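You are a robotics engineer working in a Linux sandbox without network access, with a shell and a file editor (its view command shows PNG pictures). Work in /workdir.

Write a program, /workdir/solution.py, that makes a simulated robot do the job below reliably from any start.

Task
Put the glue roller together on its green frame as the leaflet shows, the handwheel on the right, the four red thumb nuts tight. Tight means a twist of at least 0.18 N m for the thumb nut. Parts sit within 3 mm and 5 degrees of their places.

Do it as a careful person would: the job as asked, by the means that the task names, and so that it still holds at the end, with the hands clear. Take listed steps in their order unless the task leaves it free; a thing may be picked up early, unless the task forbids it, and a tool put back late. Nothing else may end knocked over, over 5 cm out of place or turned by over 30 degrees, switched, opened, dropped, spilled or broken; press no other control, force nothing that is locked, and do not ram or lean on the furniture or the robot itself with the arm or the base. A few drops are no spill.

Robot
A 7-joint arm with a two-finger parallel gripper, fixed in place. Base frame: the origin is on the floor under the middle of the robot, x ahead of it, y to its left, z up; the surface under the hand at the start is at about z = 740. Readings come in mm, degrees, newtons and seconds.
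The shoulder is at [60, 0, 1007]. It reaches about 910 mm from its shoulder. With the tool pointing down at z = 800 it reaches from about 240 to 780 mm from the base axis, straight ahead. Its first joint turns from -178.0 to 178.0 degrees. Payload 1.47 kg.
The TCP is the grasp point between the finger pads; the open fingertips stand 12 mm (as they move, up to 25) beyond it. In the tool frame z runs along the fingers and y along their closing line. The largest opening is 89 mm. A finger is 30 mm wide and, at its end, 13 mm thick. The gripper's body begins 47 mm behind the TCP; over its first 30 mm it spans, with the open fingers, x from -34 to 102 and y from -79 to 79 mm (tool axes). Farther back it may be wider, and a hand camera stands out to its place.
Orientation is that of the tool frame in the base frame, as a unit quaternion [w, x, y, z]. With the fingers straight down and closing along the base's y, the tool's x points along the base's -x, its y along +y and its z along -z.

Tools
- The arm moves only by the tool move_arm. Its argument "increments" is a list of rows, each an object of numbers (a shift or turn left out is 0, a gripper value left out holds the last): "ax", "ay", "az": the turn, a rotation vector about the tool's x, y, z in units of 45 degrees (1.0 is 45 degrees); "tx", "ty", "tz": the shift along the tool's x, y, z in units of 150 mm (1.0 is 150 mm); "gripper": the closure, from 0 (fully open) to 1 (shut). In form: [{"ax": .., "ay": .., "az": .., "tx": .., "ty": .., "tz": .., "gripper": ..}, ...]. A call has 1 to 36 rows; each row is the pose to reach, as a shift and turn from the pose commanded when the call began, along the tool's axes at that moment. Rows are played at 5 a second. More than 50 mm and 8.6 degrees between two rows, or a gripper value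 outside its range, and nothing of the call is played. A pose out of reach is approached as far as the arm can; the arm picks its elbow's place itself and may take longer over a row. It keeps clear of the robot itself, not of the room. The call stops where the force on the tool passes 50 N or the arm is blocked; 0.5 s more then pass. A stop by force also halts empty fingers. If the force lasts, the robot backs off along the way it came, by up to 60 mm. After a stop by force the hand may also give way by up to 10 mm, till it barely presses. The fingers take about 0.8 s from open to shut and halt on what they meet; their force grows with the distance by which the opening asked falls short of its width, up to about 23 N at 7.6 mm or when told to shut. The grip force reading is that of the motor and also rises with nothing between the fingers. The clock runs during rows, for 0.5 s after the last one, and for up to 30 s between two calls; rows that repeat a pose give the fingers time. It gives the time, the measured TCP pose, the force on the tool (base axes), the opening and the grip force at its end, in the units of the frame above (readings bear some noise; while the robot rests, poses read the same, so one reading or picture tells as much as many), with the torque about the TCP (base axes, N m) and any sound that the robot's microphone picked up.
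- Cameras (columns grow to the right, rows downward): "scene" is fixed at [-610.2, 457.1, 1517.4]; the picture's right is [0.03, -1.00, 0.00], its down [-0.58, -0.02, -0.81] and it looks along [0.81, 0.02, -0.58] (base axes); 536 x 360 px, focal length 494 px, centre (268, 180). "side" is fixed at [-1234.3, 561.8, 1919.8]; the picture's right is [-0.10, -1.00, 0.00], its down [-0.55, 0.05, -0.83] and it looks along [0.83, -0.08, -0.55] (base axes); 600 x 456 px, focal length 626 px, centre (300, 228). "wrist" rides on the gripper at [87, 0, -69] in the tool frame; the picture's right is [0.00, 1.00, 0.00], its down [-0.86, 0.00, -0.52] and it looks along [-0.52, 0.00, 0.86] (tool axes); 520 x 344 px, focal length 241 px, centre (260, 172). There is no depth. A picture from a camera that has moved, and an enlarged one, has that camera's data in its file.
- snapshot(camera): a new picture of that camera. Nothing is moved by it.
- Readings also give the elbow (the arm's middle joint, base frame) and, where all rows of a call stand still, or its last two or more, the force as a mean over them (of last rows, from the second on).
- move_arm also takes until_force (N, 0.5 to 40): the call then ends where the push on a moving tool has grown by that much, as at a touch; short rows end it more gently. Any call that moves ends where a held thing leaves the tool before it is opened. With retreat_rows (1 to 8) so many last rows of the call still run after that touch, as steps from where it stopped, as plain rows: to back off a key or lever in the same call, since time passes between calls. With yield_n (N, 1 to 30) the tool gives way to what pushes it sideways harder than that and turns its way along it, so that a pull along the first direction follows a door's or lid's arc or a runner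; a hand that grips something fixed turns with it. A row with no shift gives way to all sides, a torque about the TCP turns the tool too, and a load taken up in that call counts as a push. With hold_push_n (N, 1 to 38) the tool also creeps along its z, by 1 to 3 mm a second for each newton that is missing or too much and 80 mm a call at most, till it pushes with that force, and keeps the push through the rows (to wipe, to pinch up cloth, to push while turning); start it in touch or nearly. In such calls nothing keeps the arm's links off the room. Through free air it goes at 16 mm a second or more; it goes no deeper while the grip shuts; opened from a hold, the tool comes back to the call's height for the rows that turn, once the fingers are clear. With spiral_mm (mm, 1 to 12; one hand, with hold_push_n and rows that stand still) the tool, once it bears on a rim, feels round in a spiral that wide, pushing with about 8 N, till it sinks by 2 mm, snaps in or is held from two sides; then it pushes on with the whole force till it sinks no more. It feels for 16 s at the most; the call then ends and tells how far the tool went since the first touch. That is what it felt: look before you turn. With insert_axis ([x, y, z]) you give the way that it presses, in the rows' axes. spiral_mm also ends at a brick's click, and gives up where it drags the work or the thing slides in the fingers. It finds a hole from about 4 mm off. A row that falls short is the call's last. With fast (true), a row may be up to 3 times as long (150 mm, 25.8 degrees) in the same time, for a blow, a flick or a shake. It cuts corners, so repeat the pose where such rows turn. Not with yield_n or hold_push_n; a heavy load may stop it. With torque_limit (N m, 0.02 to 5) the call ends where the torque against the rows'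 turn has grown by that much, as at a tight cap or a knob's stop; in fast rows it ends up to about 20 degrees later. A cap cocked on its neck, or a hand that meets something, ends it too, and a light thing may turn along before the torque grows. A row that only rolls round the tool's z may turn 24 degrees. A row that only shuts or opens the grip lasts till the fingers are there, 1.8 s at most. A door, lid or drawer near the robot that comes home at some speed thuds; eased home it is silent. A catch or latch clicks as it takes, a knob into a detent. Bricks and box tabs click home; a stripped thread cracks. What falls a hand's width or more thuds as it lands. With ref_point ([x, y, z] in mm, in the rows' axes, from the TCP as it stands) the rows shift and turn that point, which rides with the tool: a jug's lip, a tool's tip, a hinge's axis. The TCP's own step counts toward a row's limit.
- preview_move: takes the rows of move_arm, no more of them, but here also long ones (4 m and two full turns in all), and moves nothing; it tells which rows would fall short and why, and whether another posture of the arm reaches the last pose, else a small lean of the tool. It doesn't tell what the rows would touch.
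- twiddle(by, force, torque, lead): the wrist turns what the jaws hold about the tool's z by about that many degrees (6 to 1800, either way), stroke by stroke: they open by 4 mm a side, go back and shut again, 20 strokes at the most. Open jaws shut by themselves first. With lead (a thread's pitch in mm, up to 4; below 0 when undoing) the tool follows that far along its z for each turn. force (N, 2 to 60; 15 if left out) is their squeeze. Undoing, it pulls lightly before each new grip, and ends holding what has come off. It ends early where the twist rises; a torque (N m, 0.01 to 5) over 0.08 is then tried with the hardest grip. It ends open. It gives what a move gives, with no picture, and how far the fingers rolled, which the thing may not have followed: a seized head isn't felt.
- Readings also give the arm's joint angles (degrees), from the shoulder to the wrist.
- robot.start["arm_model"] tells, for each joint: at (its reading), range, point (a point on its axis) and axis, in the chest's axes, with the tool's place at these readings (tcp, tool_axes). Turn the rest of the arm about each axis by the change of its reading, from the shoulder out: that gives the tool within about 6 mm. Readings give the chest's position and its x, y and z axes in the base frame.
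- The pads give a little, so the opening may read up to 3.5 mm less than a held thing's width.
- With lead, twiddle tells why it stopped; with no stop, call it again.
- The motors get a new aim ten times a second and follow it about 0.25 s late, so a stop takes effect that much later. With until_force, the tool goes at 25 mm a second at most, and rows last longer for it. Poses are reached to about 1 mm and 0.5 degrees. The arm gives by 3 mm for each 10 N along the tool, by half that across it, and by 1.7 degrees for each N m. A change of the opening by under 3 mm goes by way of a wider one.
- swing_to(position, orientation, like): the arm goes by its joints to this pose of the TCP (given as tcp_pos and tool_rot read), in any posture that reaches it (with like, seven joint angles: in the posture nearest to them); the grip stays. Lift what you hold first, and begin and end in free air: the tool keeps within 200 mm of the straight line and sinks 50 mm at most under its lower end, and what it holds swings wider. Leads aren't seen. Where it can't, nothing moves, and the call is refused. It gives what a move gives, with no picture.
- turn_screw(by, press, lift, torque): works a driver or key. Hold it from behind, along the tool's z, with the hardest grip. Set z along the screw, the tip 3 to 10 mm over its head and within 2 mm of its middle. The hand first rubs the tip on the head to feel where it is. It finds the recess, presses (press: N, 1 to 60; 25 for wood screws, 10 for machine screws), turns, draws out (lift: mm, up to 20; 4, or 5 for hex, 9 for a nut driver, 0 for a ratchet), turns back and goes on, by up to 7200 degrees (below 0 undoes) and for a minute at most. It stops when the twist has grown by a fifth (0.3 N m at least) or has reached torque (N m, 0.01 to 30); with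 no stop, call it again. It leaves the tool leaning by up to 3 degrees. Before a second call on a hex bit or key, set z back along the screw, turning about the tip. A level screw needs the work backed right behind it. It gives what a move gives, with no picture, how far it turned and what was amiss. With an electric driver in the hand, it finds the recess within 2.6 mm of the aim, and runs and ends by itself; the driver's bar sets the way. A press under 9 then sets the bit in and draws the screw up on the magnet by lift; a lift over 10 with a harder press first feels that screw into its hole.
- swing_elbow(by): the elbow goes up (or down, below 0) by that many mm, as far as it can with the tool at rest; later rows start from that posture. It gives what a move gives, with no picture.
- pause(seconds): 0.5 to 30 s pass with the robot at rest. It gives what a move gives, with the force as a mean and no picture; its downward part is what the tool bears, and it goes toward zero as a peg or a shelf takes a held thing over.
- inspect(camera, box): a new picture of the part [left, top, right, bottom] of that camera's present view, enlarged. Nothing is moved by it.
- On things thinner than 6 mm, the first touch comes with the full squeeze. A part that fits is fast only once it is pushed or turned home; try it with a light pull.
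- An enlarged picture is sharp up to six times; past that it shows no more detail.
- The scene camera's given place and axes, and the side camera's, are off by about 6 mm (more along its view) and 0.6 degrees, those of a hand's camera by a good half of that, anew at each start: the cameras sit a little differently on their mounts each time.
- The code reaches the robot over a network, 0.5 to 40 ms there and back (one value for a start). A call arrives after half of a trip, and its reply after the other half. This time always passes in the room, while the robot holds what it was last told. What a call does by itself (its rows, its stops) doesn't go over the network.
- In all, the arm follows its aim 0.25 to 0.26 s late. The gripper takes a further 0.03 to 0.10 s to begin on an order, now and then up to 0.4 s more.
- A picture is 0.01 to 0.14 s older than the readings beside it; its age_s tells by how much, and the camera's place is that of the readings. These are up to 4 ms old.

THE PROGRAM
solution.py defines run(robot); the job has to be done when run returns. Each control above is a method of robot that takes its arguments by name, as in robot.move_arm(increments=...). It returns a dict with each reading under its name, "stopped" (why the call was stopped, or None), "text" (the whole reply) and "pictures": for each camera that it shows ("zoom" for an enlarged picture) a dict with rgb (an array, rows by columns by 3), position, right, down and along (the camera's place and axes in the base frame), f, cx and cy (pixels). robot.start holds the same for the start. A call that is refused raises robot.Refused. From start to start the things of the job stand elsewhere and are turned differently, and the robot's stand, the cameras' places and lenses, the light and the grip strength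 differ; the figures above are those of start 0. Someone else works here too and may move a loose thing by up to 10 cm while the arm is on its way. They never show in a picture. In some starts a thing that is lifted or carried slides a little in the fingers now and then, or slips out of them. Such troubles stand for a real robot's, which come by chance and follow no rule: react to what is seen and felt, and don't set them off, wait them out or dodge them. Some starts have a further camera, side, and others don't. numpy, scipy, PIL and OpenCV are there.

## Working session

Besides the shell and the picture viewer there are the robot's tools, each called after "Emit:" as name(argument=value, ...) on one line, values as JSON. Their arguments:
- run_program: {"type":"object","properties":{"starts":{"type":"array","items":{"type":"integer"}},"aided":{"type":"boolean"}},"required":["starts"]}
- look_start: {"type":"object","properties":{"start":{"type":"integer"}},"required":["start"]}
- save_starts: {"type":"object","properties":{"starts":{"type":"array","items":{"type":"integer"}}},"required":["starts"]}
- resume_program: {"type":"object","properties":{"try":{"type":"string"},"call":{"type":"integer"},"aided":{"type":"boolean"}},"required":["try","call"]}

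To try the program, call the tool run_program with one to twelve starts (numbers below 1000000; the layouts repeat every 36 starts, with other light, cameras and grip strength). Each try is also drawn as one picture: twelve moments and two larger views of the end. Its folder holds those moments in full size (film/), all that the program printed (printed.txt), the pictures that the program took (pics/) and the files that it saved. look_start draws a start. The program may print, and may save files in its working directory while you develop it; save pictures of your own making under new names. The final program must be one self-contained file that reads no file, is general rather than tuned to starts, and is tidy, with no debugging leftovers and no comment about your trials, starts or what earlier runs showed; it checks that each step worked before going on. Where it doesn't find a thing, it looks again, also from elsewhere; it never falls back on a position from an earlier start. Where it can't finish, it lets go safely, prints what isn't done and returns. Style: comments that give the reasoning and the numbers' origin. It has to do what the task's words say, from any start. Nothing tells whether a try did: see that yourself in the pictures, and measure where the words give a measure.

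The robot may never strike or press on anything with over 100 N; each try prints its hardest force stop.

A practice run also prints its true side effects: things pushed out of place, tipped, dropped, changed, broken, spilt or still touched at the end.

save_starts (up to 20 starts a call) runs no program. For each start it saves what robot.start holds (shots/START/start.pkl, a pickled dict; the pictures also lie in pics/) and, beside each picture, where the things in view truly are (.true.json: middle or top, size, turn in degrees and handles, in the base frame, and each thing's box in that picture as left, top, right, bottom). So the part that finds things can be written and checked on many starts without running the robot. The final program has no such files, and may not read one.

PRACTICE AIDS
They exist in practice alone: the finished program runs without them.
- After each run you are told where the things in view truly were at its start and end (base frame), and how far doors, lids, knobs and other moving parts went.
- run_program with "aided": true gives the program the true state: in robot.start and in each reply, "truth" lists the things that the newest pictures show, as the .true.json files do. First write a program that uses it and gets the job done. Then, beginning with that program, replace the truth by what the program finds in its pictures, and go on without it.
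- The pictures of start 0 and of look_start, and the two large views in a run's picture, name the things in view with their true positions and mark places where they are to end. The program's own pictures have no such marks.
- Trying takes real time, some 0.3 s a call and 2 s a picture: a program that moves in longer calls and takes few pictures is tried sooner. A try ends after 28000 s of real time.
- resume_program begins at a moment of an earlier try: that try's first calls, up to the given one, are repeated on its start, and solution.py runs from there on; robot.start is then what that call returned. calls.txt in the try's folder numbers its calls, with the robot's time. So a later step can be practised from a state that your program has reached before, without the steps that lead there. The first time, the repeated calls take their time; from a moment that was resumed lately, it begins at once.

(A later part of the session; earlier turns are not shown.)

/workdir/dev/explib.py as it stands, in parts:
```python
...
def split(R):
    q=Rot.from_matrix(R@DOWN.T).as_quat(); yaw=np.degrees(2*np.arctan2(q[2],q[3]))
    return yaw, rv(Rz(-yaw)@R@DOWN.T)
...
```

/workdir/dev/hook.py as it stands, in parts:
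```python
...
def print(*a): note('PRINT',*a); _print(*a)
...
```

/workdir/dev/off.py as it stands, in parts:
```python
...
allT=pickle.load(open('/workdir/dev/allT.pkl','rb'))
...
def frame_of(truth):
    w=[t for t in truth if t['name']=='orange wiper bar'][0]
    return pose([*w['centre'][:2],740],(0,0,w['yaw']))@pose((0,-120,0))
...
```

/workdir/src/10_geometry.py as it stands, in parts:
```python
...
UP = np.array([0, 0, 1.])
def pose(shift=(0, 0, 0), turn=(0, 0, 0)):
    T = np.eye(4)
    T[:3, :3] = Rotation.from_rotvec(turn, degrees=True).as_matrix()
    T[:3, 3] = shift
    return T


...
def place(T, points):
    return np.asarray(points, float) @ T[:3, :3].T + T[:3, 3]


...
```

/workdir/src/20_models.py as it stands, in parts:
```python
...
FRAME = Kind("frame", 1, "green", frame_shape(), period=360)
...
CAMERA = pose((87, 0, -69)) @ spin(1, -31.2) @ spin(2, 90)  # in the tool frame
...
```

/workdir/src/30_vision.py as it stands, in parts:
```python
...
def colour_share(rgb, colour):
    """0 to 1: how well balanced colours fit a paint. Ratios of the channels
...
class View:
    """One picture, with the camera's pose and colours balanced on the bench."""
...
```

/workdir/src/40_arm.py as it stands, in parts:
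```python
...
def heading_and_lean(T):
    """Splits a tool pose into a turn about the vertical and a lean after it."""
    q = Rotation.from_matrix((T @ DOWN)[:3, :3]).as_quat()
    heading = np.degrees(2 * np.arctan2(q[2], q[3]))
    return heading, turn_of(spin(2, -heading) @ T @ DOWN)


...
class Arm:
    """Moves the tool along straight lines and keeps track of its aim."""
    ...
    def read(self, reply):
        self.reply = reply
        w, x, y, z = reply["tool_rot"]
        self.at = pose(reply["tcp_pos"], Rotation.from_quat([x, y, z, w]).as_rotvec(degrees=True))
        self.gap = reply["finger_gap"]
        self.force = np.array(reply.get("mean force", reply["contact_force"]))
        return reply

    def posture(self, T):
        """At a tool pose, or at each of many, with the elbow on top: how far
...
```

```bash
cd /workdir; cut -c1-330 runs/020_start42/log.txt | grep -v 'force on the tool changed' | awk '/== thumb nut 2096/{f=1} f' | head -150; grep -n FIND runs/020_start42/log.txt | head -3
```

```text
== thumb nut 2096.8
examined thumb nut [-0.6, 0.8, -0.6, 7.6, 4.8, 13.2] 0.69
plan thumb nut seat 8.97 8 26.2
last look [-0.8, -0.5, 0.0, -0.0, 0.0, 0.2] 0.52
PRINT thumb nut: the fingers closed to 17 mm on the thumb nut, not 26
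examined thumb nut [0.4, -0.3, -0.1, -0.0, -0.0, -0.1] 1.0
plan thumb nut seat 10.15 3.5 26.2
STOP stopped in row 2: the arm was blocked; the commanded pose is now the measured one gap 33.2 [674.4 -96.6 953.7]
GO FAILED the arm was stopped: stopped in row 2: the arm was blocked; the commanded pose is now the measured one from [685.69 -96.25 964.24] (np.float64(25.70493784750655), array([-0.03,  0.12,  0.  ])) to [685.88 -95.3  853.27] (np.float64(25.53225487432251), array([-0.01, -0.  ,  0.  ])) posture (array(0.87), array(145.8), np.
PRINT thumb nut: the arm was stopped: stopped in row 2: the arm was blocked; the commanded pose is now the measured one
plan thumb nut seat 10.15 3.5 26.2
last look [-0.4, -0.6, -0.0, -0.0, 0.0, -0.1] 1.0
STOP stopped in row 2: the arm was blocked; the commanded pose is now the measured one gap 26.8 [684.1 -96.  869.2]
GO FAILED the arm was stopped: stopped in row 2: the arm was blocked; the commanded pose is now the measured one from [686.05 -95.25 853.12] (np.float64(25.533789411621697), array([-0.02, -0.02,  0.  ])) to [686.05 -95.25 970.55] (np.float64(25.533789411621697), array([-0.02, -0.02,  0.  ])) posture (array(0.92), array(145.81), 
PRINT thumb nut: the arm was stopped: stopped in row 2: the arm was blocked; the commanded pose is now the measured one
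examined thumb nut [0.2, -0.5, -1.3, -0.3, -0.1, 1.1] 0.95
plan thumb nut seat 7.17 8 26.2
last look [0.2, -0.5, -0.0, -0.0, -0.0, -0.2] 0.99
in hand [-0.7, 0.4, 2.0, 0.1, -1.5, 0.0] 0.93 1
fall 0.0
down [0.5, -1.2, 15.4, 0.1, -0.0, 0.0] [ 0.1 -0.9  0.2]
down [1.3, -0.2, 15.4, 0.1, -0.0, 0.0] [0.5 0.3 1.4]
down [0.7, 0.0, 15.5, 0.1, -0.0, 0.0] [ 1.  -1.8  2.1]
down [-0.1, -1.0, 15.4, 0.1, -0.0, 0.0] [ 0.1 -0.6  0.5]
down [1.2, -0.6, 15.2, 0.1, -0.0, 0.0] [ 0.3 -0.1  1.1]
down [-0.0, 0.2, 8.8, 0.3, 0.0, 0.0] [ 0.5 -1.3  0.7]
PRINT thumb nut: the thumb nut sticks 9 mm above its seat
examined thumb nut [-0.3, 2.0, -1.4, 0.2, -0.0, -1.0] 0.96
plan thumb nut seat 7.16 8 26.2
last look [-0.3, 0.2, -0.0, 0.0, -0.0, 0.1] 1.0
in hand [-0.9, -0.3, 0.8, -0.1, 0.5, -0.0] 0.98 1
fall 0.0
down [-0.7, 0.2, 15.9, -0.1, 0.1, 0.0] [-1.1 -1.6  0.8]
down [-0.0, -0.1, 5.3, -0.1, 0.1, 0.0] [-0.3 -0.4  1. ]
seat [-0.2, -0.2, 5.3, -0.5, 0.9, 0.4] 0.98 2
twiddle None 1050.0 7 -2.98 None
twiddle None 900.0 6 -2.88 None
twiddle the twist at the wrist rose to the torque asked for 222.0 4 -1.18 None
seat [-0.3, -0.1, -0.9, -0.7, 0.6, -8.1] 0.99 2
== thumb nut 2585.0
examined thumb nut [0.3, -0.6, -1.4, 0.2, 0.4, -2.2] 0.97
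plan thumb nut seat 7.17 8 26.2
last look [-0.3, 0.5, -0.0, 0.0, -0.0, -0.2] 0.99
in hand [-0.6, -0.4, 1.2, -0.3, -0.0, 0.0] 0.98 1
fall 0.0
down [-1.6, -1.5, 16.1, 0.0, -0.0, -0.2] [-0.5 -0.9  1.1]
down [-1.4, -2.5, 16.1, 0.0, -0.0, -0.2] [ 0.4 -0.2  1. ]
down [-1.1, -2.1, 16.3, 0.0, 0.1, -0.2] [ 0.3 -0.1  0.9]
down [0.2, -0.2, 5.3, 0.0, 0.1, -0.2] [ 0.6 -0.3  0.2]
seat [-0.6, -0.1, 5.7, -0.6, 1.2, -1.7] 0.98 2
twiddle None 1050.0 7 -3.38 None
twiddle None 900.0 6 -1.98 None
twiddle the twist at the wrist rose to the torque asked for 237.0 4 0.42 None
seat [-0.2, -0.1, -0.8, -0.5, 0.8, 4.1] 0.99 2
== thumb nut 2846.9
examined thumb nut [0.3, -1.7, -1.2, -0.7, -0.1, 0.0] 0.94
plan thumb nut seat 7.19 8 26.2
last look [0.2, -0.3, -0.1, -0.0, -0.0, -0.1] 0.97
in hand [-0.7, -0.0, 1.2, -0.1, -0.6, 0.0] 0.97 1
fall 0.0
down [-1.0, -0.1, 15.5, 0.1, 0.1, 0.3] [-0.6 -0.8  0.2]
down [0.1, 0.3, 5.4, -0.0, 0.1, 0.3] [ 4.   2.9 -0.3]
seat [-0.1, 0.1, 5.5, -0.0, 0.7, -3.0] 0.99 2
twiddle None 1100.0 7 -4.58 None
twiddle None 900.0 6 -1.68 None
STOP it turns too hard, or the strokes slip, at about 0.27 N m gap 38.6 [426.9  84.9 927.2]
twiddle it turns too hard, or the strokes slip, at about 0.27 N m 140.0 3 0.22 None
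elbow 108.42 -> 31.93
seat [-0.1, -0.2, -0.6, -1.0, 0.8, 2.5] 0.99 2
== thumb nut 3086.0
examined thumb nut [-3.6, -10.7, -2.2, -33.6, 6.9, 2.3] 0.67
plan thumb nut aside 11.14 5 26.2
last look [0.5, 1.6, 0.8, 0.2, 0.4, -0.9] 0.54
elbow 144.26 -> 78.64
elbow 78.98 -> 52.78
examined thumb nut [-0.8, 6.9, 0.4, -14.2, 17.2, -2.1] 0.6
plan thumb nut seat 9.86 8 26.2
last look [0.8, 0.4, 0.4, -0.4, -0.3, 1.3] 0.69
in hand [7.0, 0.3, 6.5, 0.0, -19.3, -0.1] 0.62 10
fall 0.0
down [0.9, -0.7, 15.1, -0.1, -0.1, 0.1] [0.3 0.1 0.5]
down [0.7, -1.2, 15.1, -0.1, -0.1, 0.1] [ 1.5 -1.5  1.5]
down [-0.0, 0.3, 14.9, -0.1, -0.1, 0.1] [-0.5 -0.2  2.1]
down [2.2, 1.6, 12.3, -0.1, -0.2, 0.1] [-1.   1.2  1.2]
down [2.3, 1.1, 13.2, -0.0, -0.4, 0.0] [-2.5  0.5  1.7]
down [2.6, 1.1, 12.5, 0.3, -0.2, -0.0] [-1.9  1.5  0.5]
PRINT thumb nut: the thumb nut sticks 12 mm above its seat
examined thumb nut [-6.4, -6.2, -6.0, 0.3, 0.1, -23.1] 0.85
plan thumb nut seat 7.17 8 26.2
last look [-2.0, -0.3, -0.1, 0.0, -0.0, -0.4] 0.73
in hand [-0.1, -0.3, 5.3, -0.0, 1.6, 0.0] 0.77 2
fall 0.0
down [-1.0, -0.7, -1.0, -0.3, -0.1, -0.2] [ 0.03 -0.12 -0.01]
elbow 102.48 -> 31.96
seat [-0.4, -0.1, -5.0, 0.2, 1.7, -3.5] 0.91 2
twiddle None 1060.0 7 1.82 None
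twiddle None 900.0 6 1.02 None
twiddle None 890.0 6 -1.08 None
twiddle None 910.0 6 0.52 None
twiddle None 890.0 6 -0.08 None
twiddle None 900.0 6 -1.08 None
twiddle None 900.0 6 0.42 None
twiddle None 900.0 6 -0.08 None
seat [-0.7, 0.2, -5.1, -1.3, 1.3, 4.9] 0.93 2
PRINT thumb nut: a thumb nut is not down and tight; it bore 0.00 N m
twiddle None 1060.0 7 1.12 None
twiddle None 900.0 6 0.22 None
twiddle None 890.0 6 -0.38 None
twiddle None 900.0 6 1.02 None
twiddle None 900.0 6 -1.38 None
twiddle None 900.0 6 0.42 None
twiddle None 900.0 6 0.02 None
twiddle None 900.0 6 0.52 None
seat [-0.1, -0.2, -5.5, -1.0, 0.7, -7.6] 0.92 2
PRINT thumb nut: a thumb nut is not down and tight; it bore 0.00 N m
twiddle None 1060.0 7 -0.18 None
twiddle None 900.0 6 -0.38 None
twiddle None 900.0 6 -0.58 None
twiddle None 900.0 6 0.42 None
twiddle None 900.0 6 1.62 None
twiddle None 900.0 6 -0.08 None
twiddle None 900.0 6 1.12 None
twiddle None 890.0 6 0.02 None
seat [0.1, 0.4, -5.2, -1.2, 1.0, 4.8] 0.91 2
PRINT thumb nut: a thumb nut is not down and tight; it bore 0.00 N m
twiddle None 1060.0 7 0.72 None
twiddle None 900.0 6 0.92 None
twiddle None 1080.0 7 -0.08 None
twiddle None 900.0 6 1.12 None
twiddle None 900.0 6 -0.78 None
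twiddle None 890.0 6 2.02 None
twiddle None 900.0 6 0.52 None
twiddle None 900.0 6 0.32 None
seat [-0.8, 0.6, -5.1, -0.5, 1.7, -7.4] 0.93 2
PRINT thumb nut: a thumb nut is not down and tight; it bore 0.00 N m
twiddle None 1060.0 7 1.02 None
twiddle None 900.0 6 -0.28 None
twiddle None 1080.0 7 1.42 None
twiddle None 890.0 6 1.32 None
twiddle None 900.0 6 0.82 None
twiddle None 900.0 6 0.42 None
twiddle None 1080.0 7 0.12 None
twiddle None 900.0 6 0.32 None
seat [-0.7, -0.4, -5.1, -1.3, 1.0, 2.6] 0.92 2
PRINT thumb nut: a thumb nut is not down and tight; it bore 0.00 N m
twiddle None 1060.0 7 -0.38 None
twiddle None 1080.0 7 0.62 None
twiddle None 900.0 6 0.62 None
twiddle None 900.0 6 1.02 None
twiddle None 900.0 6 0.52 None
77:FIND ['thumb nut'] -> [('white spacer block', [200.9, -83.9, 0.1, 0.0, 0.0, -168.4], np.float64(0.83)), ('thumb nut', [153.5, 53.7, 0.1, -0.0, -0.0, 108.4], np.float64(0.93)), ('black bearing block', [141.3, -104.6, 0.0, 0.0, 0.0, -176.3], np.float64(0.9)), ('thumb nut', [135.1, 112.6, 0.1, -0.0, -0.0, 91.2], np.float64(0.75))]
82:FIND ['thumb nut'] -> [('thumb nut', [228.9, 96.8, 12.4, 68.7, -47.2, -23.3], np.float64(0.91))]
96:FIND ['thumb nut'] -> [('thumb nut', [240.2, 103.9, 0.1, -0.0, -0.0, 105.4], np.float64(0.96))]
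```

```bash
cd /workdir; cat dev/mv.py dev/mont.py; ls runs/020_start42 | tr '\n' ' '; ls runs/020_start42/pics | wc -l; cat runs/020_start42/printed.txt | tail -5
```

```text
import glob,sys; sys.path.insert(0,'/workdir/dev')
from mont import *
f=sorted(glob.glob(sys.argv[1]+'/v*.jpg')); f=eval('f'+sys.argv[2]); f=f if isinstance(f,list) else [f]
mont([Image.open(x) for x in f],int(sys.argv[3]),scale=float(sys.argv[4]),labels=[x.split('/')[-1] for x in f])
import sys,pickle,numpy as np
from PIL import Image, ImageDraw
def mont(ims,cols,out='/workdir/pics/m.png',scale=1,labels=None):
    ims=[Image.fromarray(np.asarray(i).astype('uint8')) if not isinstance(i,Image.Image) else i for i in ims]
    ims=[i.resize((int(i.width*scale),int(i.height*scale)),Image.LANCZOS) if scale!=1 else i.copy() for i in ims]
    w=max(i.width for i in ims); h=max(i.height for i in ims)
    W=Image.new('RGB',(w*cols,h*((len(ims)+cols-1)//cols)))
    for k,i in enumerate(ims):
        if labels: ImageDraw.Draw(i).text((3,3),str(labels[k]),fill='yellow')
        W.paste(i,((k%cols)*w,(k//cols)*h))
    W.save(out)
if __name__=='__main__':
    S=pickle.load(open(sys.argv[1]+'/shots.pkl','rb'))
    idx=eval(sys.argv[2]); mont([S[i]['rgb'] for i in idx],int(sys.argv[3]),scale=float(sys.argv[4]) if len(sys.argv)>4 else 1,labels=list(idx))
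calls.txt film film.png log.txt pics printed.txt solution.py v000_examine.jpg v001_last.jpg v002_hold.jpg v003_seat.jpg v004_examine.jpg v005_last.jpg v006_hold.jpg v007_seat.jpg v008_examine.jpg v009_last.jpg v010_examine.jpg v011_last.jpg v012_hold.jpg v013_seat.jpg v014_examine.jpg v015_last.jpg v016_hold.jpg v017_seat.jpg v018_examine.jpg v019_last.jpg v020_hold.jpg v021_gone.jpg v022_gone.jpg v023_gone.jpg v024_gone.jpg v025_examine.jpg v026_examine.jpg v027_last.jpg v028_examine.jpg v029_last.jpg v030_gone.jpg v031_examine.jpg v032_last.jpg v033_gone.jpg v034_last.jpg v035_examine.jpg v036_last.jpg v037_hold.jpg v038_seat.jpg v039_examine.jpg v040_last.jpg v041_hold.jpg v042_seat.jpg v043_last.jpg v044_hold.jpg v045_examine.jpg v046_last.jpg v047_examine.jpg v048_last.jpg v049_examine.jpg v050_last.jpg v051_hold.jpg v052_seat.jpg v053_examine.jpg v054_last.jpg v055_hold.jpg v056_seat.jpg v057_examine.jpg v058_last.jpg v059_hold.jpg v060_seat.jpg v061_examine.jpg v062_last.jpg v063_hold.jpg v064_seat.jpg v065_examine.jpg v066_last.jpg v067_hold.jpg v068_seat.jpg v069_examine.jpg v070_last.jpg v071_hold.jpg v072_examine.jpg v073_last.jpg v074_hold.jpg v075_seat.jpg v076_examine.jpg v077_last.jpg v078_hold.jpg v079_seat.jpg v080_examine.jpg v081_last.jpg v082_hold.jpg v083_seat.jpg v084_examine.jpg v085_last.jpg v086_examine.jpg v087_last.jpg v088_examine.jpg v089_last.jpg v090_hold.jpg v091_examine.jpg v092_last.jpg v093_hold.jpg v094_seat.jpg v095_seat.jpg v096_examine.jpg v097_last.jpg v098_hold.jpg v099_seat.jpg v100_seat.jpg v101_examine.jpg v102_last.jpg v103_hold.jpg v104_seat.jpg v105_seat.jpg v106_examine.jpg v107_last.jpg v108_examine.jpg v109_last.jpg v110_hold.jpg v111_examine.jpg v112_last.jpg v113_hold.jpg v114_seat.jpg v115_seat.jpg v116_seat.jpg v117_seat.jpg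 v118_seat.jpg v119_seat.jpg v120_seat.jpg v121_seat.jpg 720
thumb nut: a thumb nut is not down and tight; it bore 0.00 N m
thumb nut: a thumb nut is not down and tight; it bore 0.00 N m
thumb nut: a thumb nut is not down and tight; it bore 0.00 N m
Stopped: the thumb nut could not be fitted. Not done: thumb nut
{'aside': 185, 'swings': 27, 'back': 146} 4159
```

View /workdir/runs/020_start42/film.png

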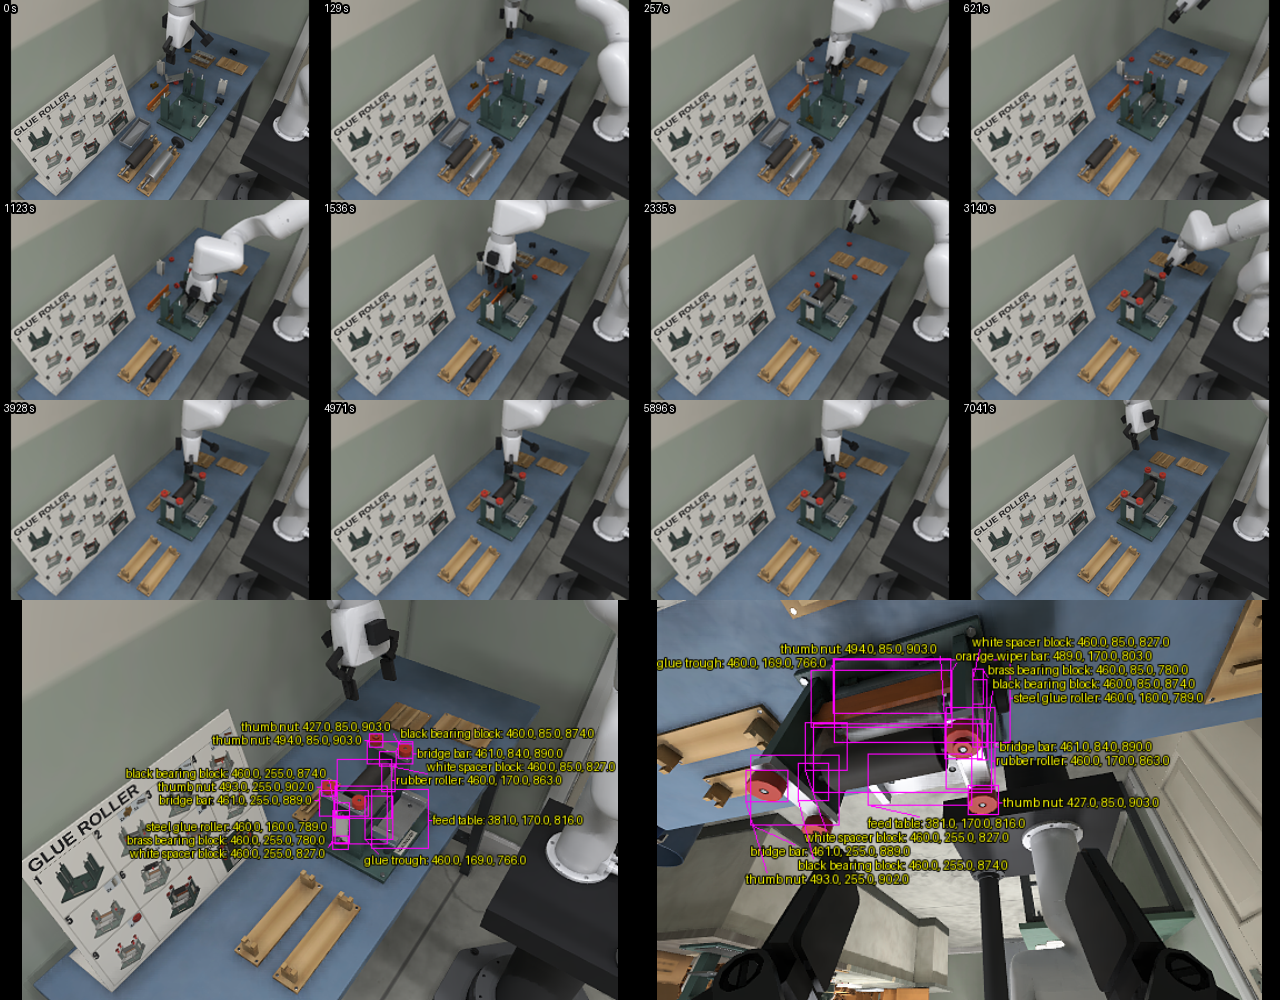

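```bash
cd /workdir; python dev/mv.py runs/020_start42 '[18:36]' 4 0.72
```

```text
(no output)
```

View /workdir/pics/m.png

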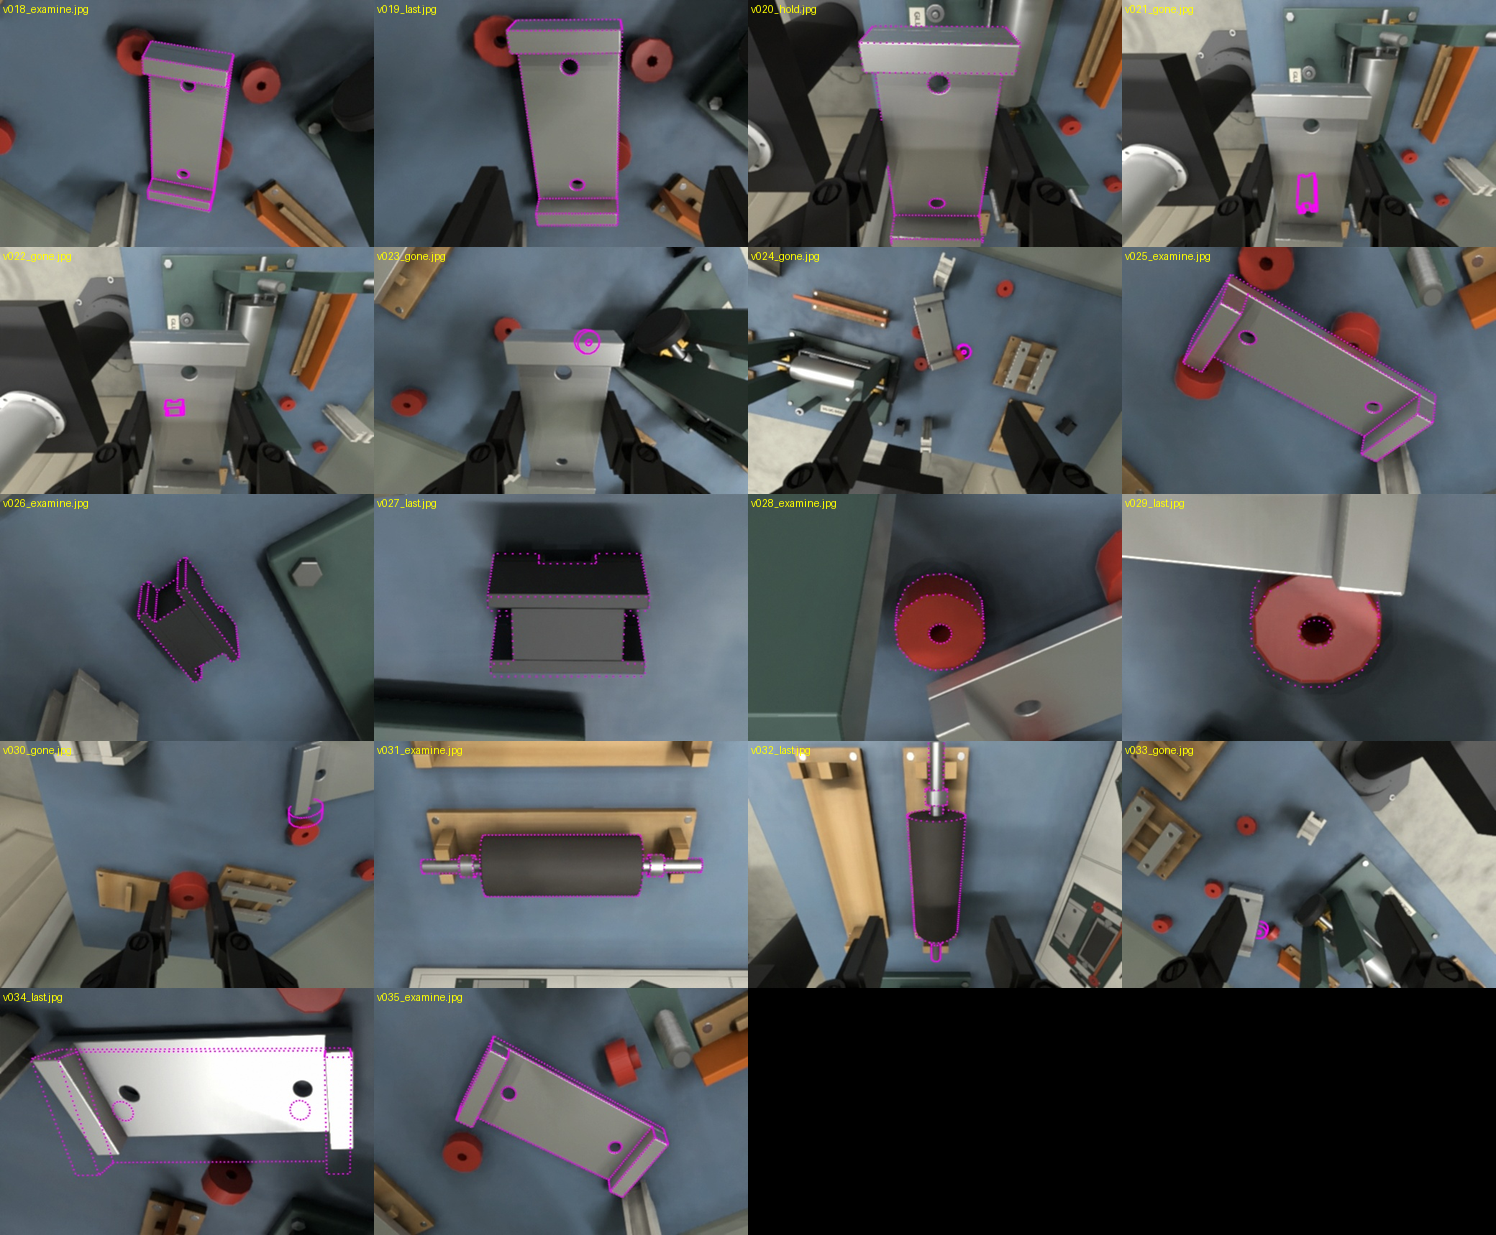

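View /workdir/runs/020_start52/film.png

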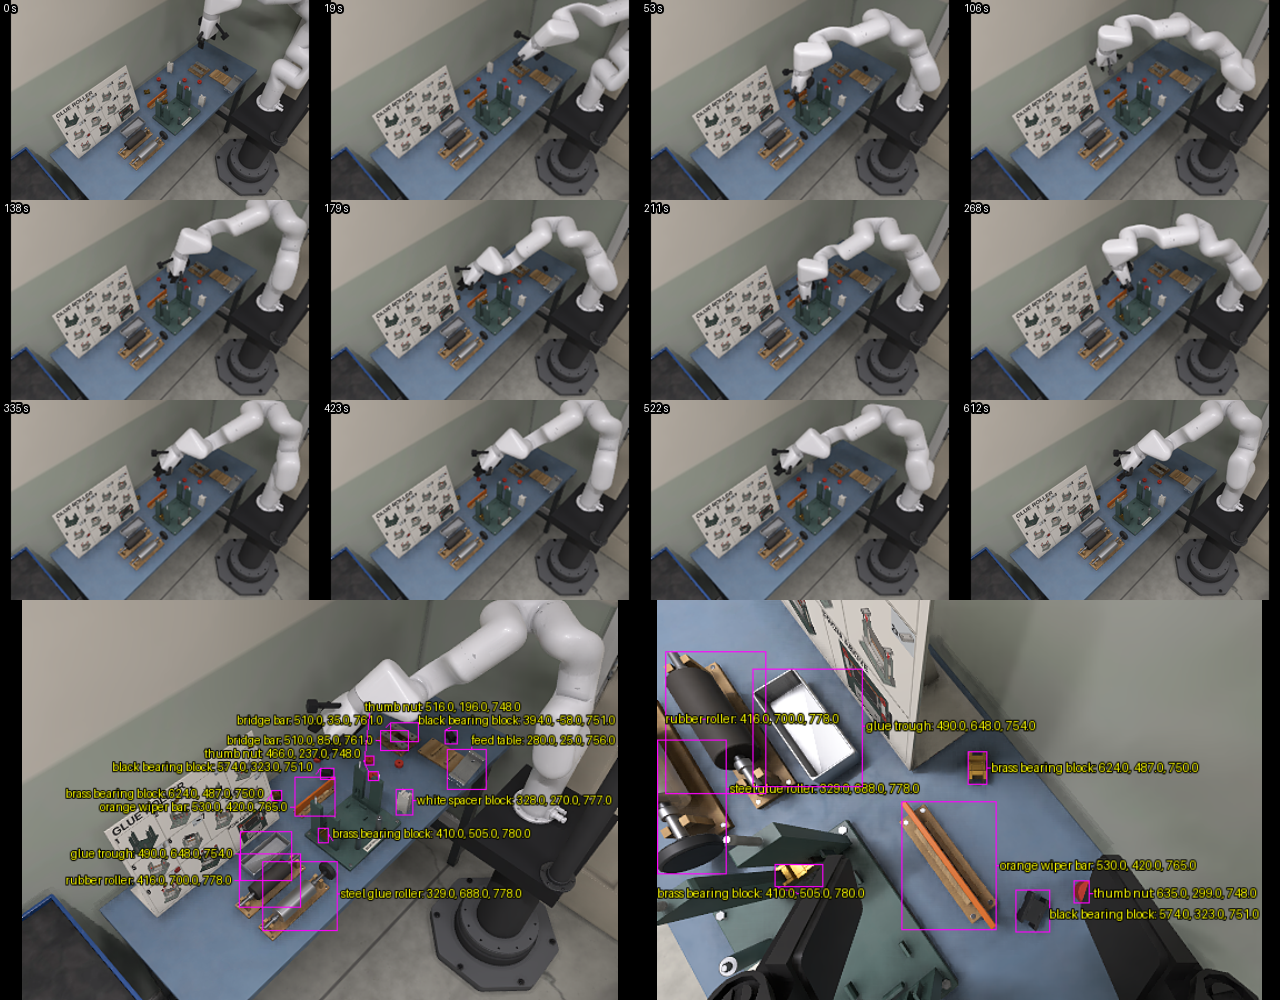

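```bash
cd /workdir; ls runs/020_start52/film; python - <<'E'
import pickle,numpy as np
s=pickle.load(open('shots/16/start.pkl','rb'))
for k,v in s['arm_model'].items(): print(k,np.round(v,2).tolist() if not isinstance(v,str) else v)
print(s['elbow'],s['joint angles'],s['tcp_pos'],s['chest position'])
E
grep -n "GO FAILED" runs/020_start42/log.txt | cut -c1-700
```

```text
00_0s.png
01_19s.png
02_53s.png
03_106s.png
04_138s.png
05_179s.png
06_211s.png
07_268s.png
08_335s.png
09_423s.png
10_522s.png
11_612s.png
at [40.29, -4.08, 0.36, 95.62, 0.02, 88.46, -139.35]
range [[-175.0, 175.0], [-116.0, 118.0], [-175.0, 175.0], [-3.0, 181.0], [-175.0, 175.0], [-95.0, 178.0], [-175.0, 175.0]]
point [[60.0, 0.0, 0.0], [60.0, 0.0, 0.0], [44.1, -13.5, 292.3], [83.8, 20.6, 296.0], [345.1, 245.0, 364.3], [345.1, 245.0, 364.3], [402.8, 294.6, 267.3]]
axis [[0.0, 0.0, 1.0], [-0.65, 0.76, 0.0], [-0.05, -0.05, 1.0], [-0.65, 0.76, -0.0], [0.76, 0.65, -0.03], [-0.65, 0.76, 0.0], [0.0, 0.0, -1.0]]
267:GO FAILED the arm was stopped: stopped in row 2: the arm was blocked; the commanded pose is now the measured one from [685.69 -96.25 964.24] (np.float64(25.70493784750655), array([-0.03,  0.12,  0.  ])) to [685.88 -95.3  853.27] (np.float64(25.53225487432251), array([-0.01, -0.  ,  0.  ])) posture (array(0.87), array(145.8), np.float64(-229.9271281538471)) at [674.4 -96.6 953.7] (np.float64(25.877621251753816), array([ 0.05,  0.22, -0.  ])) [11.6, 34.3, -29.5, 75.9, 16.6, 74.2, 136.0] [0.9 0.4 0. ] 33.2
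272:GO FAILED the arm was stopped: stopped in row 2: the arm was blocked; the commanded pose is now the measured one from [686.05 -95.25 853.12] (np.float64(25.533789411621697), array([-0.02, -0.02,  0.  ])) to [686.05 -95.25 970.55] (np.float64(25.533789411621697), array([-0.02, -0.02,  0.  ])) posture (array(0.92), array(145.81), np.float64(-210.82424052674273)) at [684.1 -96.  869.2] (np.float64(25.293706997229275), array([ 0.37,  0.62, -0.  ])) [10.8, 40.7, -27.6, 79.7, 19.4, 65.1, 135.2] [-1.4  0.1 -0.8] 26.8Traceback (most recent call last):
  File "<stdin>", line 3, in <module>
    return _wrapfunc(a, 'round', decimals=decimals, out=out)
    return _wrapit(obj, method, *args, **kwds)
    result = getattr(arr, method)(*args, **kwds)
numpy._core._exceptions._UFuncOutputCastingError: Cannot cast ufunc 'multiply' output from dtype('float64') to dtype('bool') with casting rule 'same_kind'
```

```bash
cd /workdir; python dev/mv.py runs/020_start42 '[42:53]+f[8:14]+f[84:86]+f[106:114]' 5 0.6
```

```text
(no output)
```

View /workdir/pics/m.png

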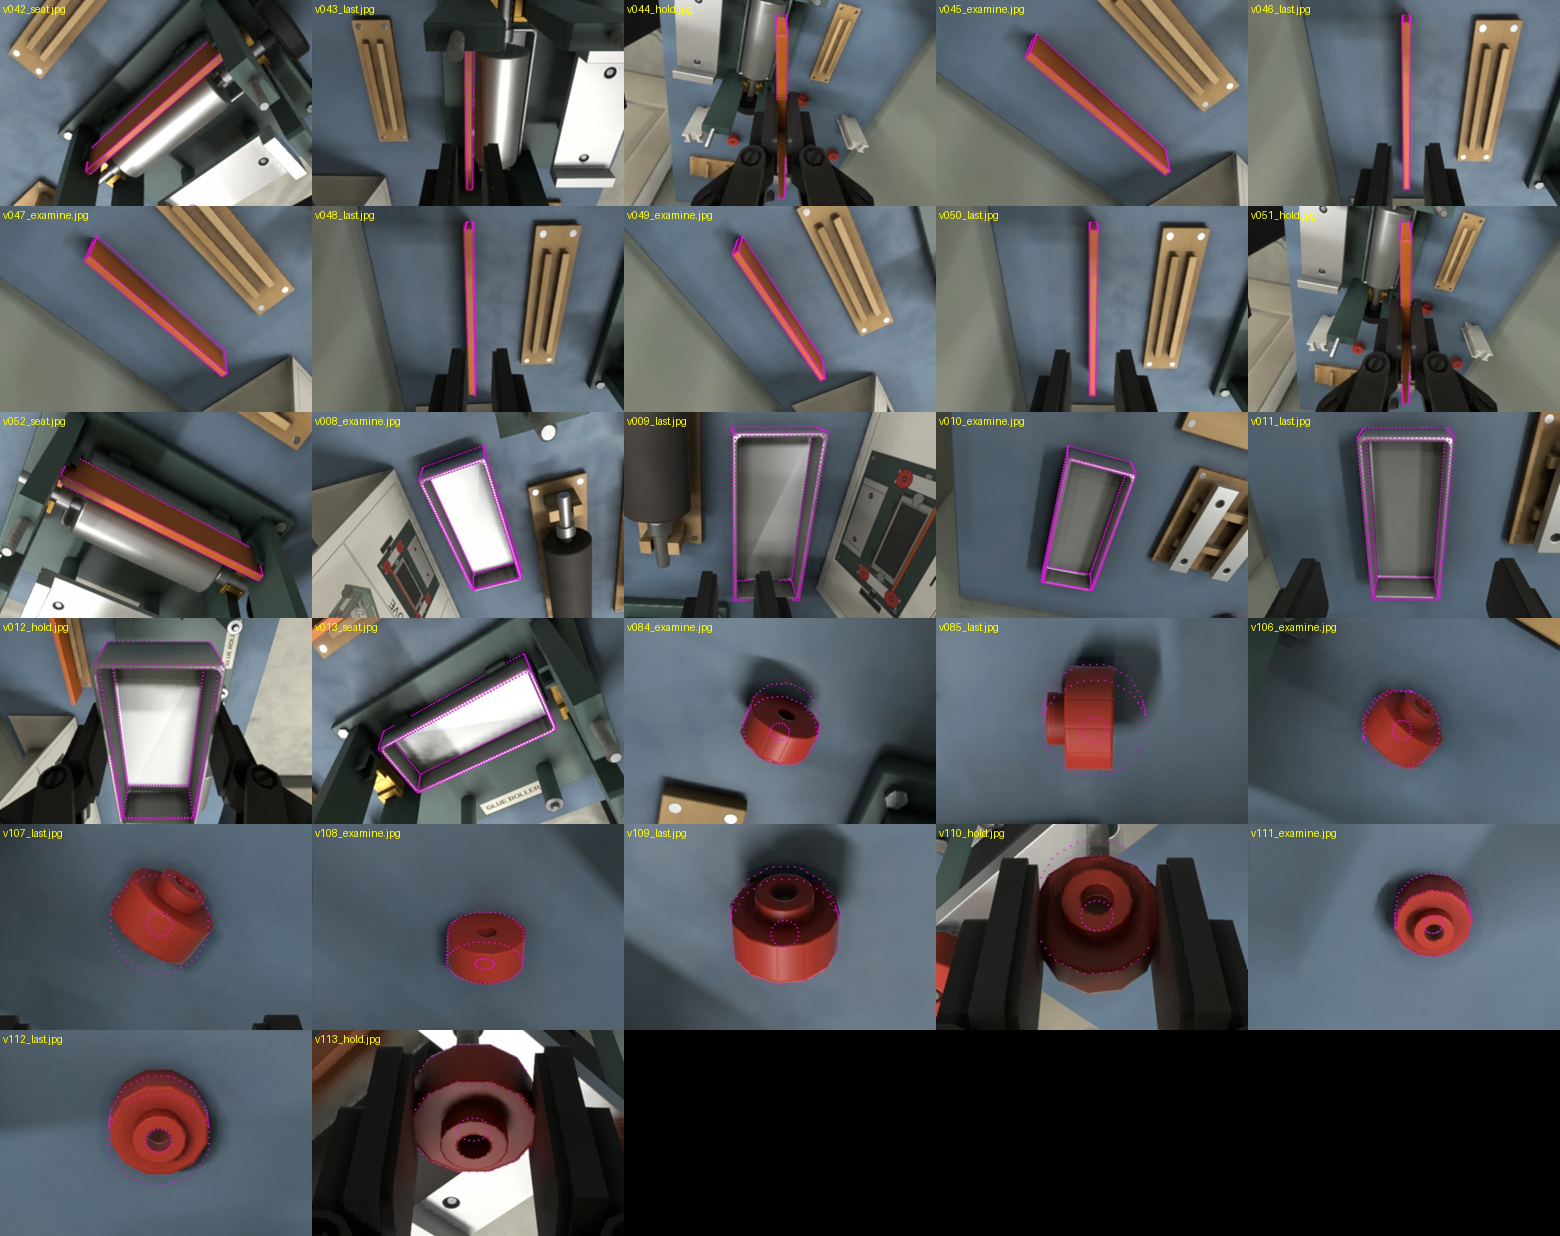

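```bash
cd /workdir; cat dev/off.py; ls runs/020_start52/pics | tail -12; cat runs/020_start52/pics/$(ls runs/020_start52/pics | grep json | tail -1); echo; head -c 600 runs/020_start52/calls.txt; ls shots/16/pics
```

```text
import sys,glob,pickle,time; sys.path.insert(0,'/workdir/dev')
from mont import mont
for f in sorted(glob.glob('/workdir/src/*.py')): exec(compile(open(f).read(),f,'exec'))
np.set_printoptions(suppress=True,precision=2,linewidth=170)
KINDS={k.name:k for k in [BRASS,TROUGH,STEEL,FEED,WIPER,SPACER,RUBBER,BLACK,BRIDGE,NUT]}
allT=pickle.load(open('/workdir/dev/allT.pkl','rb'))
def true_pose(t):
    k=KINDS[t['name']]; return pose(t['centre'],(0,0,t['yaw']))@pose(-k.shape.middle)
def overlay(view,items,scale=1.5,others=(),raw=False):
    im=cv2.resize(np.clip(view.rgb/view.balance,0,255).astype('uint8'),None,fx=scale,fy=scale,interpolation=cv2.INTER_CUBIC)
    for sh,T in items:
        P=place(T,sh.points[sh.edges_seen(place(inv(T),view.eye),900)]); P=P[view.shows(P,others)]
        for q in (view.project(P)+.5)*scale-.5: cv2.circle(im,(int(round(q[0]*8)),int(round(q[1]*8))),5,(255,0,255),-1,cv2.LINE_AA,3)
    return im
def mkview(p,mount=np.eye(4)): return View(p,mount,(fingers_shape(round(p['gap'])),p['at']))
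WOODEN_RESTS=[CRADLE,REST_UNDER[WIPER],REST_UNDER[BRIDGE],FEED_REST]
def true_world(truth,F):
    W=World(Thing(FRAME,F))
    for t in truth:
        if t['name'] in KINDS: W.things.append(Thing(KINDS[t['name']],true_pose(t)))
    for k,p in zip([0,0,1,2,3],[(-280,-80),(-280,5),(0,120),(360,100),(400,-45)]): W.things.append(Thing(WOODEN_RESTS[k],F@pose((*p,0))))
    W.clutter=place(F,[(x,158+z*.305,z) for x in range(-575,-140,5) for z in range(0,295,5)])
    W.walls=[(F[:3,1],F[:3,1]@F[:3,3]+295),(F[:3,0],F[:3,0]@F[:3,3]+726)]
    W.top=np.array([[-620,640],[-160,270.]])
    return W
def frame_of(truth):
    w=[t for t in truth if t['name']=='orange wiper bar'][0]
    return pose([*w['centre'][:2],740],(0,0,w['yaw']))@pose((0,-120,0))
def load_scan(d):
    F,top,walls,clutter,vs=pickle.load(open(d+'/scan.pkl','rb')); views=[]
    for x in vs:
        v=View.__new__(View); v.__dict__.update(x); v.rgb=(x['rgb']*v.balance).astype(np.float32); v.fingers=[(fingers_shape(89),x['fingers'])]; v.maps={}; views.append(v)
    W=World(Thing(FRAME,F)); W.top,W.walls,W.clutter=top,walls,clutter
    h=Surveyor.__new__(Surveyor); h.world=W; h.bench=np.zeros(BENCH_GRID.shape[:2],bool); h.map_bench(views); h.map_leaflet()
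    return W,views
342_zoom.json
342_zoom.png
354_zoom.json
354_zoom.png
355_zoom.json
355_zoom.png
357_zoom.json
357_zoom.png
366_zoom.json
366_zoom.png
367_zoom.json
367_zoom.png
{"position": [618.5, 480.1, 963.9], "right": [0.8033, -0.5956, 0.0022], "down": [-0.5881, -0.7938, -0.1549], "along": [0.0941, 0.1232, -0.9879], "f": 241.1, "cx": 260.0, "cy": 172.0, "age_s": 0.103}
1 1.3 s move_arm
2 1.3 s snapshot
3 1.4 s snapshot
4 6.6 s move_arm
5 6.6 s inspect
6 10.9 s move_arm
7 10.9 s inspect
8 11.0 s inspect
9 12.9 s move_arm
10 12.9 s inspect
11 13.0 s inspect
12 14.5 s move_arm
13 14.6 s inspect
14 14.6 s inspect
15 15.9 s move_arm
16 15.9 s inspect
17 15.9 s inspect
18 18.9 s move_arm
19 18.9 s inspect
20 18.9 s inspect
21 20.9 s move_arm
22 20.9 s inspect
23 20.9 s inspect
24 22.7 s move_arm
25 23.8 s swing_elbow
26 23.8 s inspect
27 23.8 s inspect
28 25.8 s move_arm
29 26.9 s swing_elbow
30 26.9 s inspect
31 26.9 s inspect
32 30.5 s move_arm
33 30.5 s inspect000_scene.json
000_scene.png
000_scene.true.json
000_side.json
000_side.png
000_side.true.json
000_wrist.json
000_wrist.png
000_wrist.true.json
```

```bash
cd /workdir; cat > /tmp/a.py <<'E'
exec(open('/workdir/dev/off.py').read())
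import json,re
from PIL import Image
class R: start=pickle.load(open('shots/16/start.pkl','rb'))
arm=Arm(R)
F=frame_of(allT[16]) if isinstance(allT[16],list) else None
print(type(allT[16]),F)
skin=place(F,FRAME.shape.skin)
calls=[l.split() for l in open('runs/020_start52/calls.txt')]
pics=sorted(glob.glob('runs/020_start52/pics/*zoom.json'))
stops=[l for l in open('runs/020_start52/log.txt') if 'blocked' in l]
P=[np.array(re.findall(r'[\d.]+',l.split('[')[-1]),float) for l in stops]
tools=[]
for f in pics:
    j=json.load(open(f)); T=pose(j['position']); T[:3,:3]=np.c_[j['right'],j['down'],j['along']]; T=T@inv(CAMERA)
    if abs(j['f']-241)<1 and T[2,3]<880: tools.append(T); print(f[-14:],T[:3,3],heading_and_lean(T))
def skel(T):
    def dot(a, b): return (a * b).sum(-1, keepdims=True)
    def across(v, axis):
        v = v - dot(v, axis) * axis / dot(axis, axis); return v / np.sqrt(dot(v, v) + 1e-12)
    self=arm
    x, y, z, tcp = np.moveaxis(T[..., :3, :], -1, 0)
    a = tcp - self.hand_length * z - self.shoulder
    out = across(a, z)
    for _ in range(4):
        wrist = a - self.wrist_offset * out
        stretch = np.sqrt(dot(wrist, wrist)) / self.span
        elbow = .46 * wrist + across(UP, wrist) * self.span / 2 * np.sqrt(np.maximum(1 - stretch ** 2, 0))
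        out = across(wrist - elbow, z)
    return a+arm.shoulder,wrist+arm.shoulder,elbow+arm.shoulder
def seg(a,b):
    t=np.clip((skin-a)@(b-a)/((b-a)@(b-a)),0,1); d=norm(skin-a-t[:,None]*(b-a),axis=1); i=d.argmin(); return round(d[i]),round(t[i]*norm(b-a))
tools=[T for T in tools if norm(heading_and_lean(T)[1])>25]
print(len(tools),len(P))
for p,l in zip(P,stops):
    T=min(tools,key=lambda T:norm(T[:2,3]-p[:2])).copy(); T[:3,3]=p
    A,W,E=skel(T); print(l[40:75],'hand',seg(p-100*T[:3,2],A),'wrist',seg(A,W),'fore',seg(W,E),W,arm.posture(T))
E
python /tmp/a.py
```

```text
<class 'list'> [[  0.   1.   0. 410.]
 [ -1.   0.   0. 420.]
 [  0.   0.   1. 740.]
 [  0.   0.   0.   1.]]
/059_zoom.json [567.84 432.68 874.81] (np.float64(165.07214471946025), array([ 0.1 , 14.34, -0.  ]))
/078_zoom.json [617.08 419.31 857.02] (np.float64(236.61014858300967), array([-0.19, -0.08,  0.  ]))
/124_zoom.json [607.01 463.64 853.6 ] (np.float64(233.91824249483042), array([ 0.14, 40.05, -0.  ]))
/138_zoom.json [488.21 403.81 863.39] (np.float64(240.23661608923845), array([ 0.07, -0.13,  0.  ]))
/189_zoom.json [606.89 463.89 853.75] (np.float64(233.62761922551928), array([ 0.02, 40.17,  0.  ]))
/217_zoom.json [606.19 464.53 852.  ] (np.float64(233.25096162964007), array([-0.02, 40.05,  0.  ]))
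/243_zoom.json [607.08 465.36 855.37] (np.float64(233.32753344480284), array([-0.03, 40.13, -0.  ]))
/268_zoom.json [605.53 465.16 854.9 ] (np.float64(233.60460088162145), array([ 0.07, 40.05, -0.  ]))
/293_zoom.json [606.32 465.78 855.26] (np.float64(233.64445393687086), array([-0.11, 40.15,  0.  ]))
/317_zoom.json [606.59 462.02 853.31] (np.float64(233.5861524493263), array([ 0.21, 40.04,  0.  ]))
/342_zoom.json [604.59 464.5  854.89] (np.float64(233.56524250443042), array([-0.21, 40.09,  0.  ]))
/367_zoom.json [605.55 462.23 855.08] (np.float64(233.492248703441), array([ 0.14, 40.11, -0.  ]))
9 9
ked (forearm on something outside); hand (115, 97) wrist (69, 76) fore (69, 0) [450.3  339.47 977.37] (array(0.8), array(-42.6), np.float64(-249.14076370173916))
ked (forearm on something outside); hand (114, 96) wrist (69, 76) fore (69, 0) [449.76 338.69 977.69] (array(0.8), array(-42.89), np.float64(-248.65228418186604))
ed (forearm on something outside);  hand (115, 101) wrist (66, 76) fore (66, 0) [452.79 339.53 974.29] (array(0.8), array(-43.1), np.float64(-251.04413462391562))
ed (forearm on something outside);  hand (111, 108) wrist (59, 76) fore (59, 0) [454.21 340.37 966.37] (array(0.81), array(-44.39), np.float64(-254.5661584964443))
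ed (hand on something outside); the hand (115, 105) wrist (64, 76) fore (64, 0) [451.86 344.67 971.31] (array(0.81), array(-40.65), np.float64(-253.18099455000396))
ed (hand on something outside); the hand (118, 99) wrist (69, 76) fore (69, 0) [451.12 342.9  977.5 ] (array(0.8), array(-40.14), np.float64(-250.2447811742041))
ked (hand on something outside); th hand (120, 98) wrist (71, 76) fore (71, 0) [452.52 341.62 978.51] (array(0.8), array(-40.41), np.float64(-249.9568924901785))
ed (hand on something outside); the hand (120, 99) wrist (70, 76) fore (70, 0) [453.5  341.91 978.04] (array(0.8), array(-40.34), np.float64(-250.50355578902037))
ed (hand on something outside); the hand (119, 99) wrist (70, 76) fore (70, 0) [451.67 343.14 977.9 ] (array(0.8), array(-39.94), np.float64(-250.32870991747177))
```

```bash
cd /workdir; cat > /tmp/a.py <<'E'
exec(open('/workdir/dev/off.py').read())
import json,re
from PIL import Image
pics=sorted(glob.glob('runs/020_start42/pics/*zoom.png'),key=lambda f:int(f.split('/')[-1].split('_')[0]))
small=[cv2.resize(cv2.imread(f),(52,34),interpolation=cv2.INTER_AREA).astype(float) for f in pics]
for v in ('v046_last','v048_last','v050_last','v051_hold','v040_last'):
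    s=cv2.resize(cv2.imread(f'runs/020_start42/{v}.jpg'),(52,34),interpolation=cv2.INTER_AREA).astype(float)
    f=pics[np.argmin([np.abs(s-x).mean() for x in small])]
    j=json.load(open(f[:-3]+'json')); j['rgb']=np.array(Image.open(f).convert('RGB'))
    V=View(j); print(v,f,V.balance)
    for r in (60,150,250):
        row=V.rgb[r,245:275:2]; print(colour_share(row,'orange').round(1), row[7],j['rgb'][r,260])
E
python /tmp/a.py
```

```text
v046_last runs/020_start42/pics/668_zoom.png [0.97 1.05 1.2 ]
[0.  0.  0.  0.  0.  0.6 1.  1.  1.  1.  1.  1.  0.  0.  0. ] [175.73 106.14  70.71] [181 101  59]
[0.  0.  0.  0.  0.  0.  0.7 0.4 0.3 0.3 0.3 0.3 0.  0.  0. ] [207.77 137.66 104.27] [219 134  91]
[0.  0.  0.  0.  0.  0.  0.  1.  0.7 0.8 0.7 0.  0.  0.  0. ] [187.38 115.59  80.3 ] [219 128  80]
v048_last runs/020_start42/pics/691_zoom.png [1.14 1.23 1.39]
[0.  0.  0.  0.  0.9 1.  1.  1.  1.  1.  1.  0.  0.  0.  0. ] [178.41 108.04  72.25] [159  90  54]
[0.  0.  0.  0.  0.  0.  0.6 0.2 0.2 0.2 0.4 0.1 0.  0.  0. ] [212.5  142.42 111.15] [187 115  80]
[0.  0.  0.  0.  0.  0.  0.  0.9 0.8 0.9 0.9 0.7 0.  0.  0. ] [138.64  87.17  61.13] [159  92  56]
v050_last runs/020_start42/pics/724_zoom.png [0.99 1.07 1.21]
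[0. 0. 0. 0. 0. 1. 1. 1. 1. 1. 1. 1. 0. 0. 0.] [174.26 105.83  70.05] [177  99  58]
[0.  0.  0.  0.  0.  0.7 0.5 0.4 0.3 0.3 0.5 0.  0.  0.  0. ] [209.9  138.97 106.28] [213 131  89]
[0.  0.  0.  0.  0.  0.7 0.8 0.8 0.8 0.6 0.  0.  0.  0.  0. ] [221.78 141.1  100.24] [223 132  83]
v051_hold runs/020_start42/pics/738_zoom.png [1.09 1.13 1.27]
[0.  0.  0.  0.  0.4 1.  1.  1.  1.  1.  1.  1.  1.  1.  0. ] [225.   125.13  68.37] [205 109  51]
[0. 0. 0. 0. 1. 1. 1. 1. 1. 1. 1. 1. 1. 0. 0.] [207.61 109.35  43.05] [192  98  34]
[0. 0. 0. 0. 0. 0. 1. 1. 1. 1. 1. 1. 0. 0. 0.] [88.04 46.22 21.52] [79 39 15]
v040_last runs/020_start42/pics/588_zoom.png [1.2  1.27 1.41]
[0.  0.  0.  0.  0.6 1.  1.  1.  1.  1.  1.  1.  1.  0.3 0.1] [256.63 144.24  73.55] [213 113  52]
[0.  0.  0.  0.  1.  1.  1.  1.  1.  1.  1.  1.  1.  0.9 0.5] [239.76 130.33  56.58] [200 104  40]
[0.  0.  0.  0.  0.4 1.  1.  1.  1.  1.  1.  1.  1.  1.  1. ] [181.93  94.9   36.77] [151  75  26]
```

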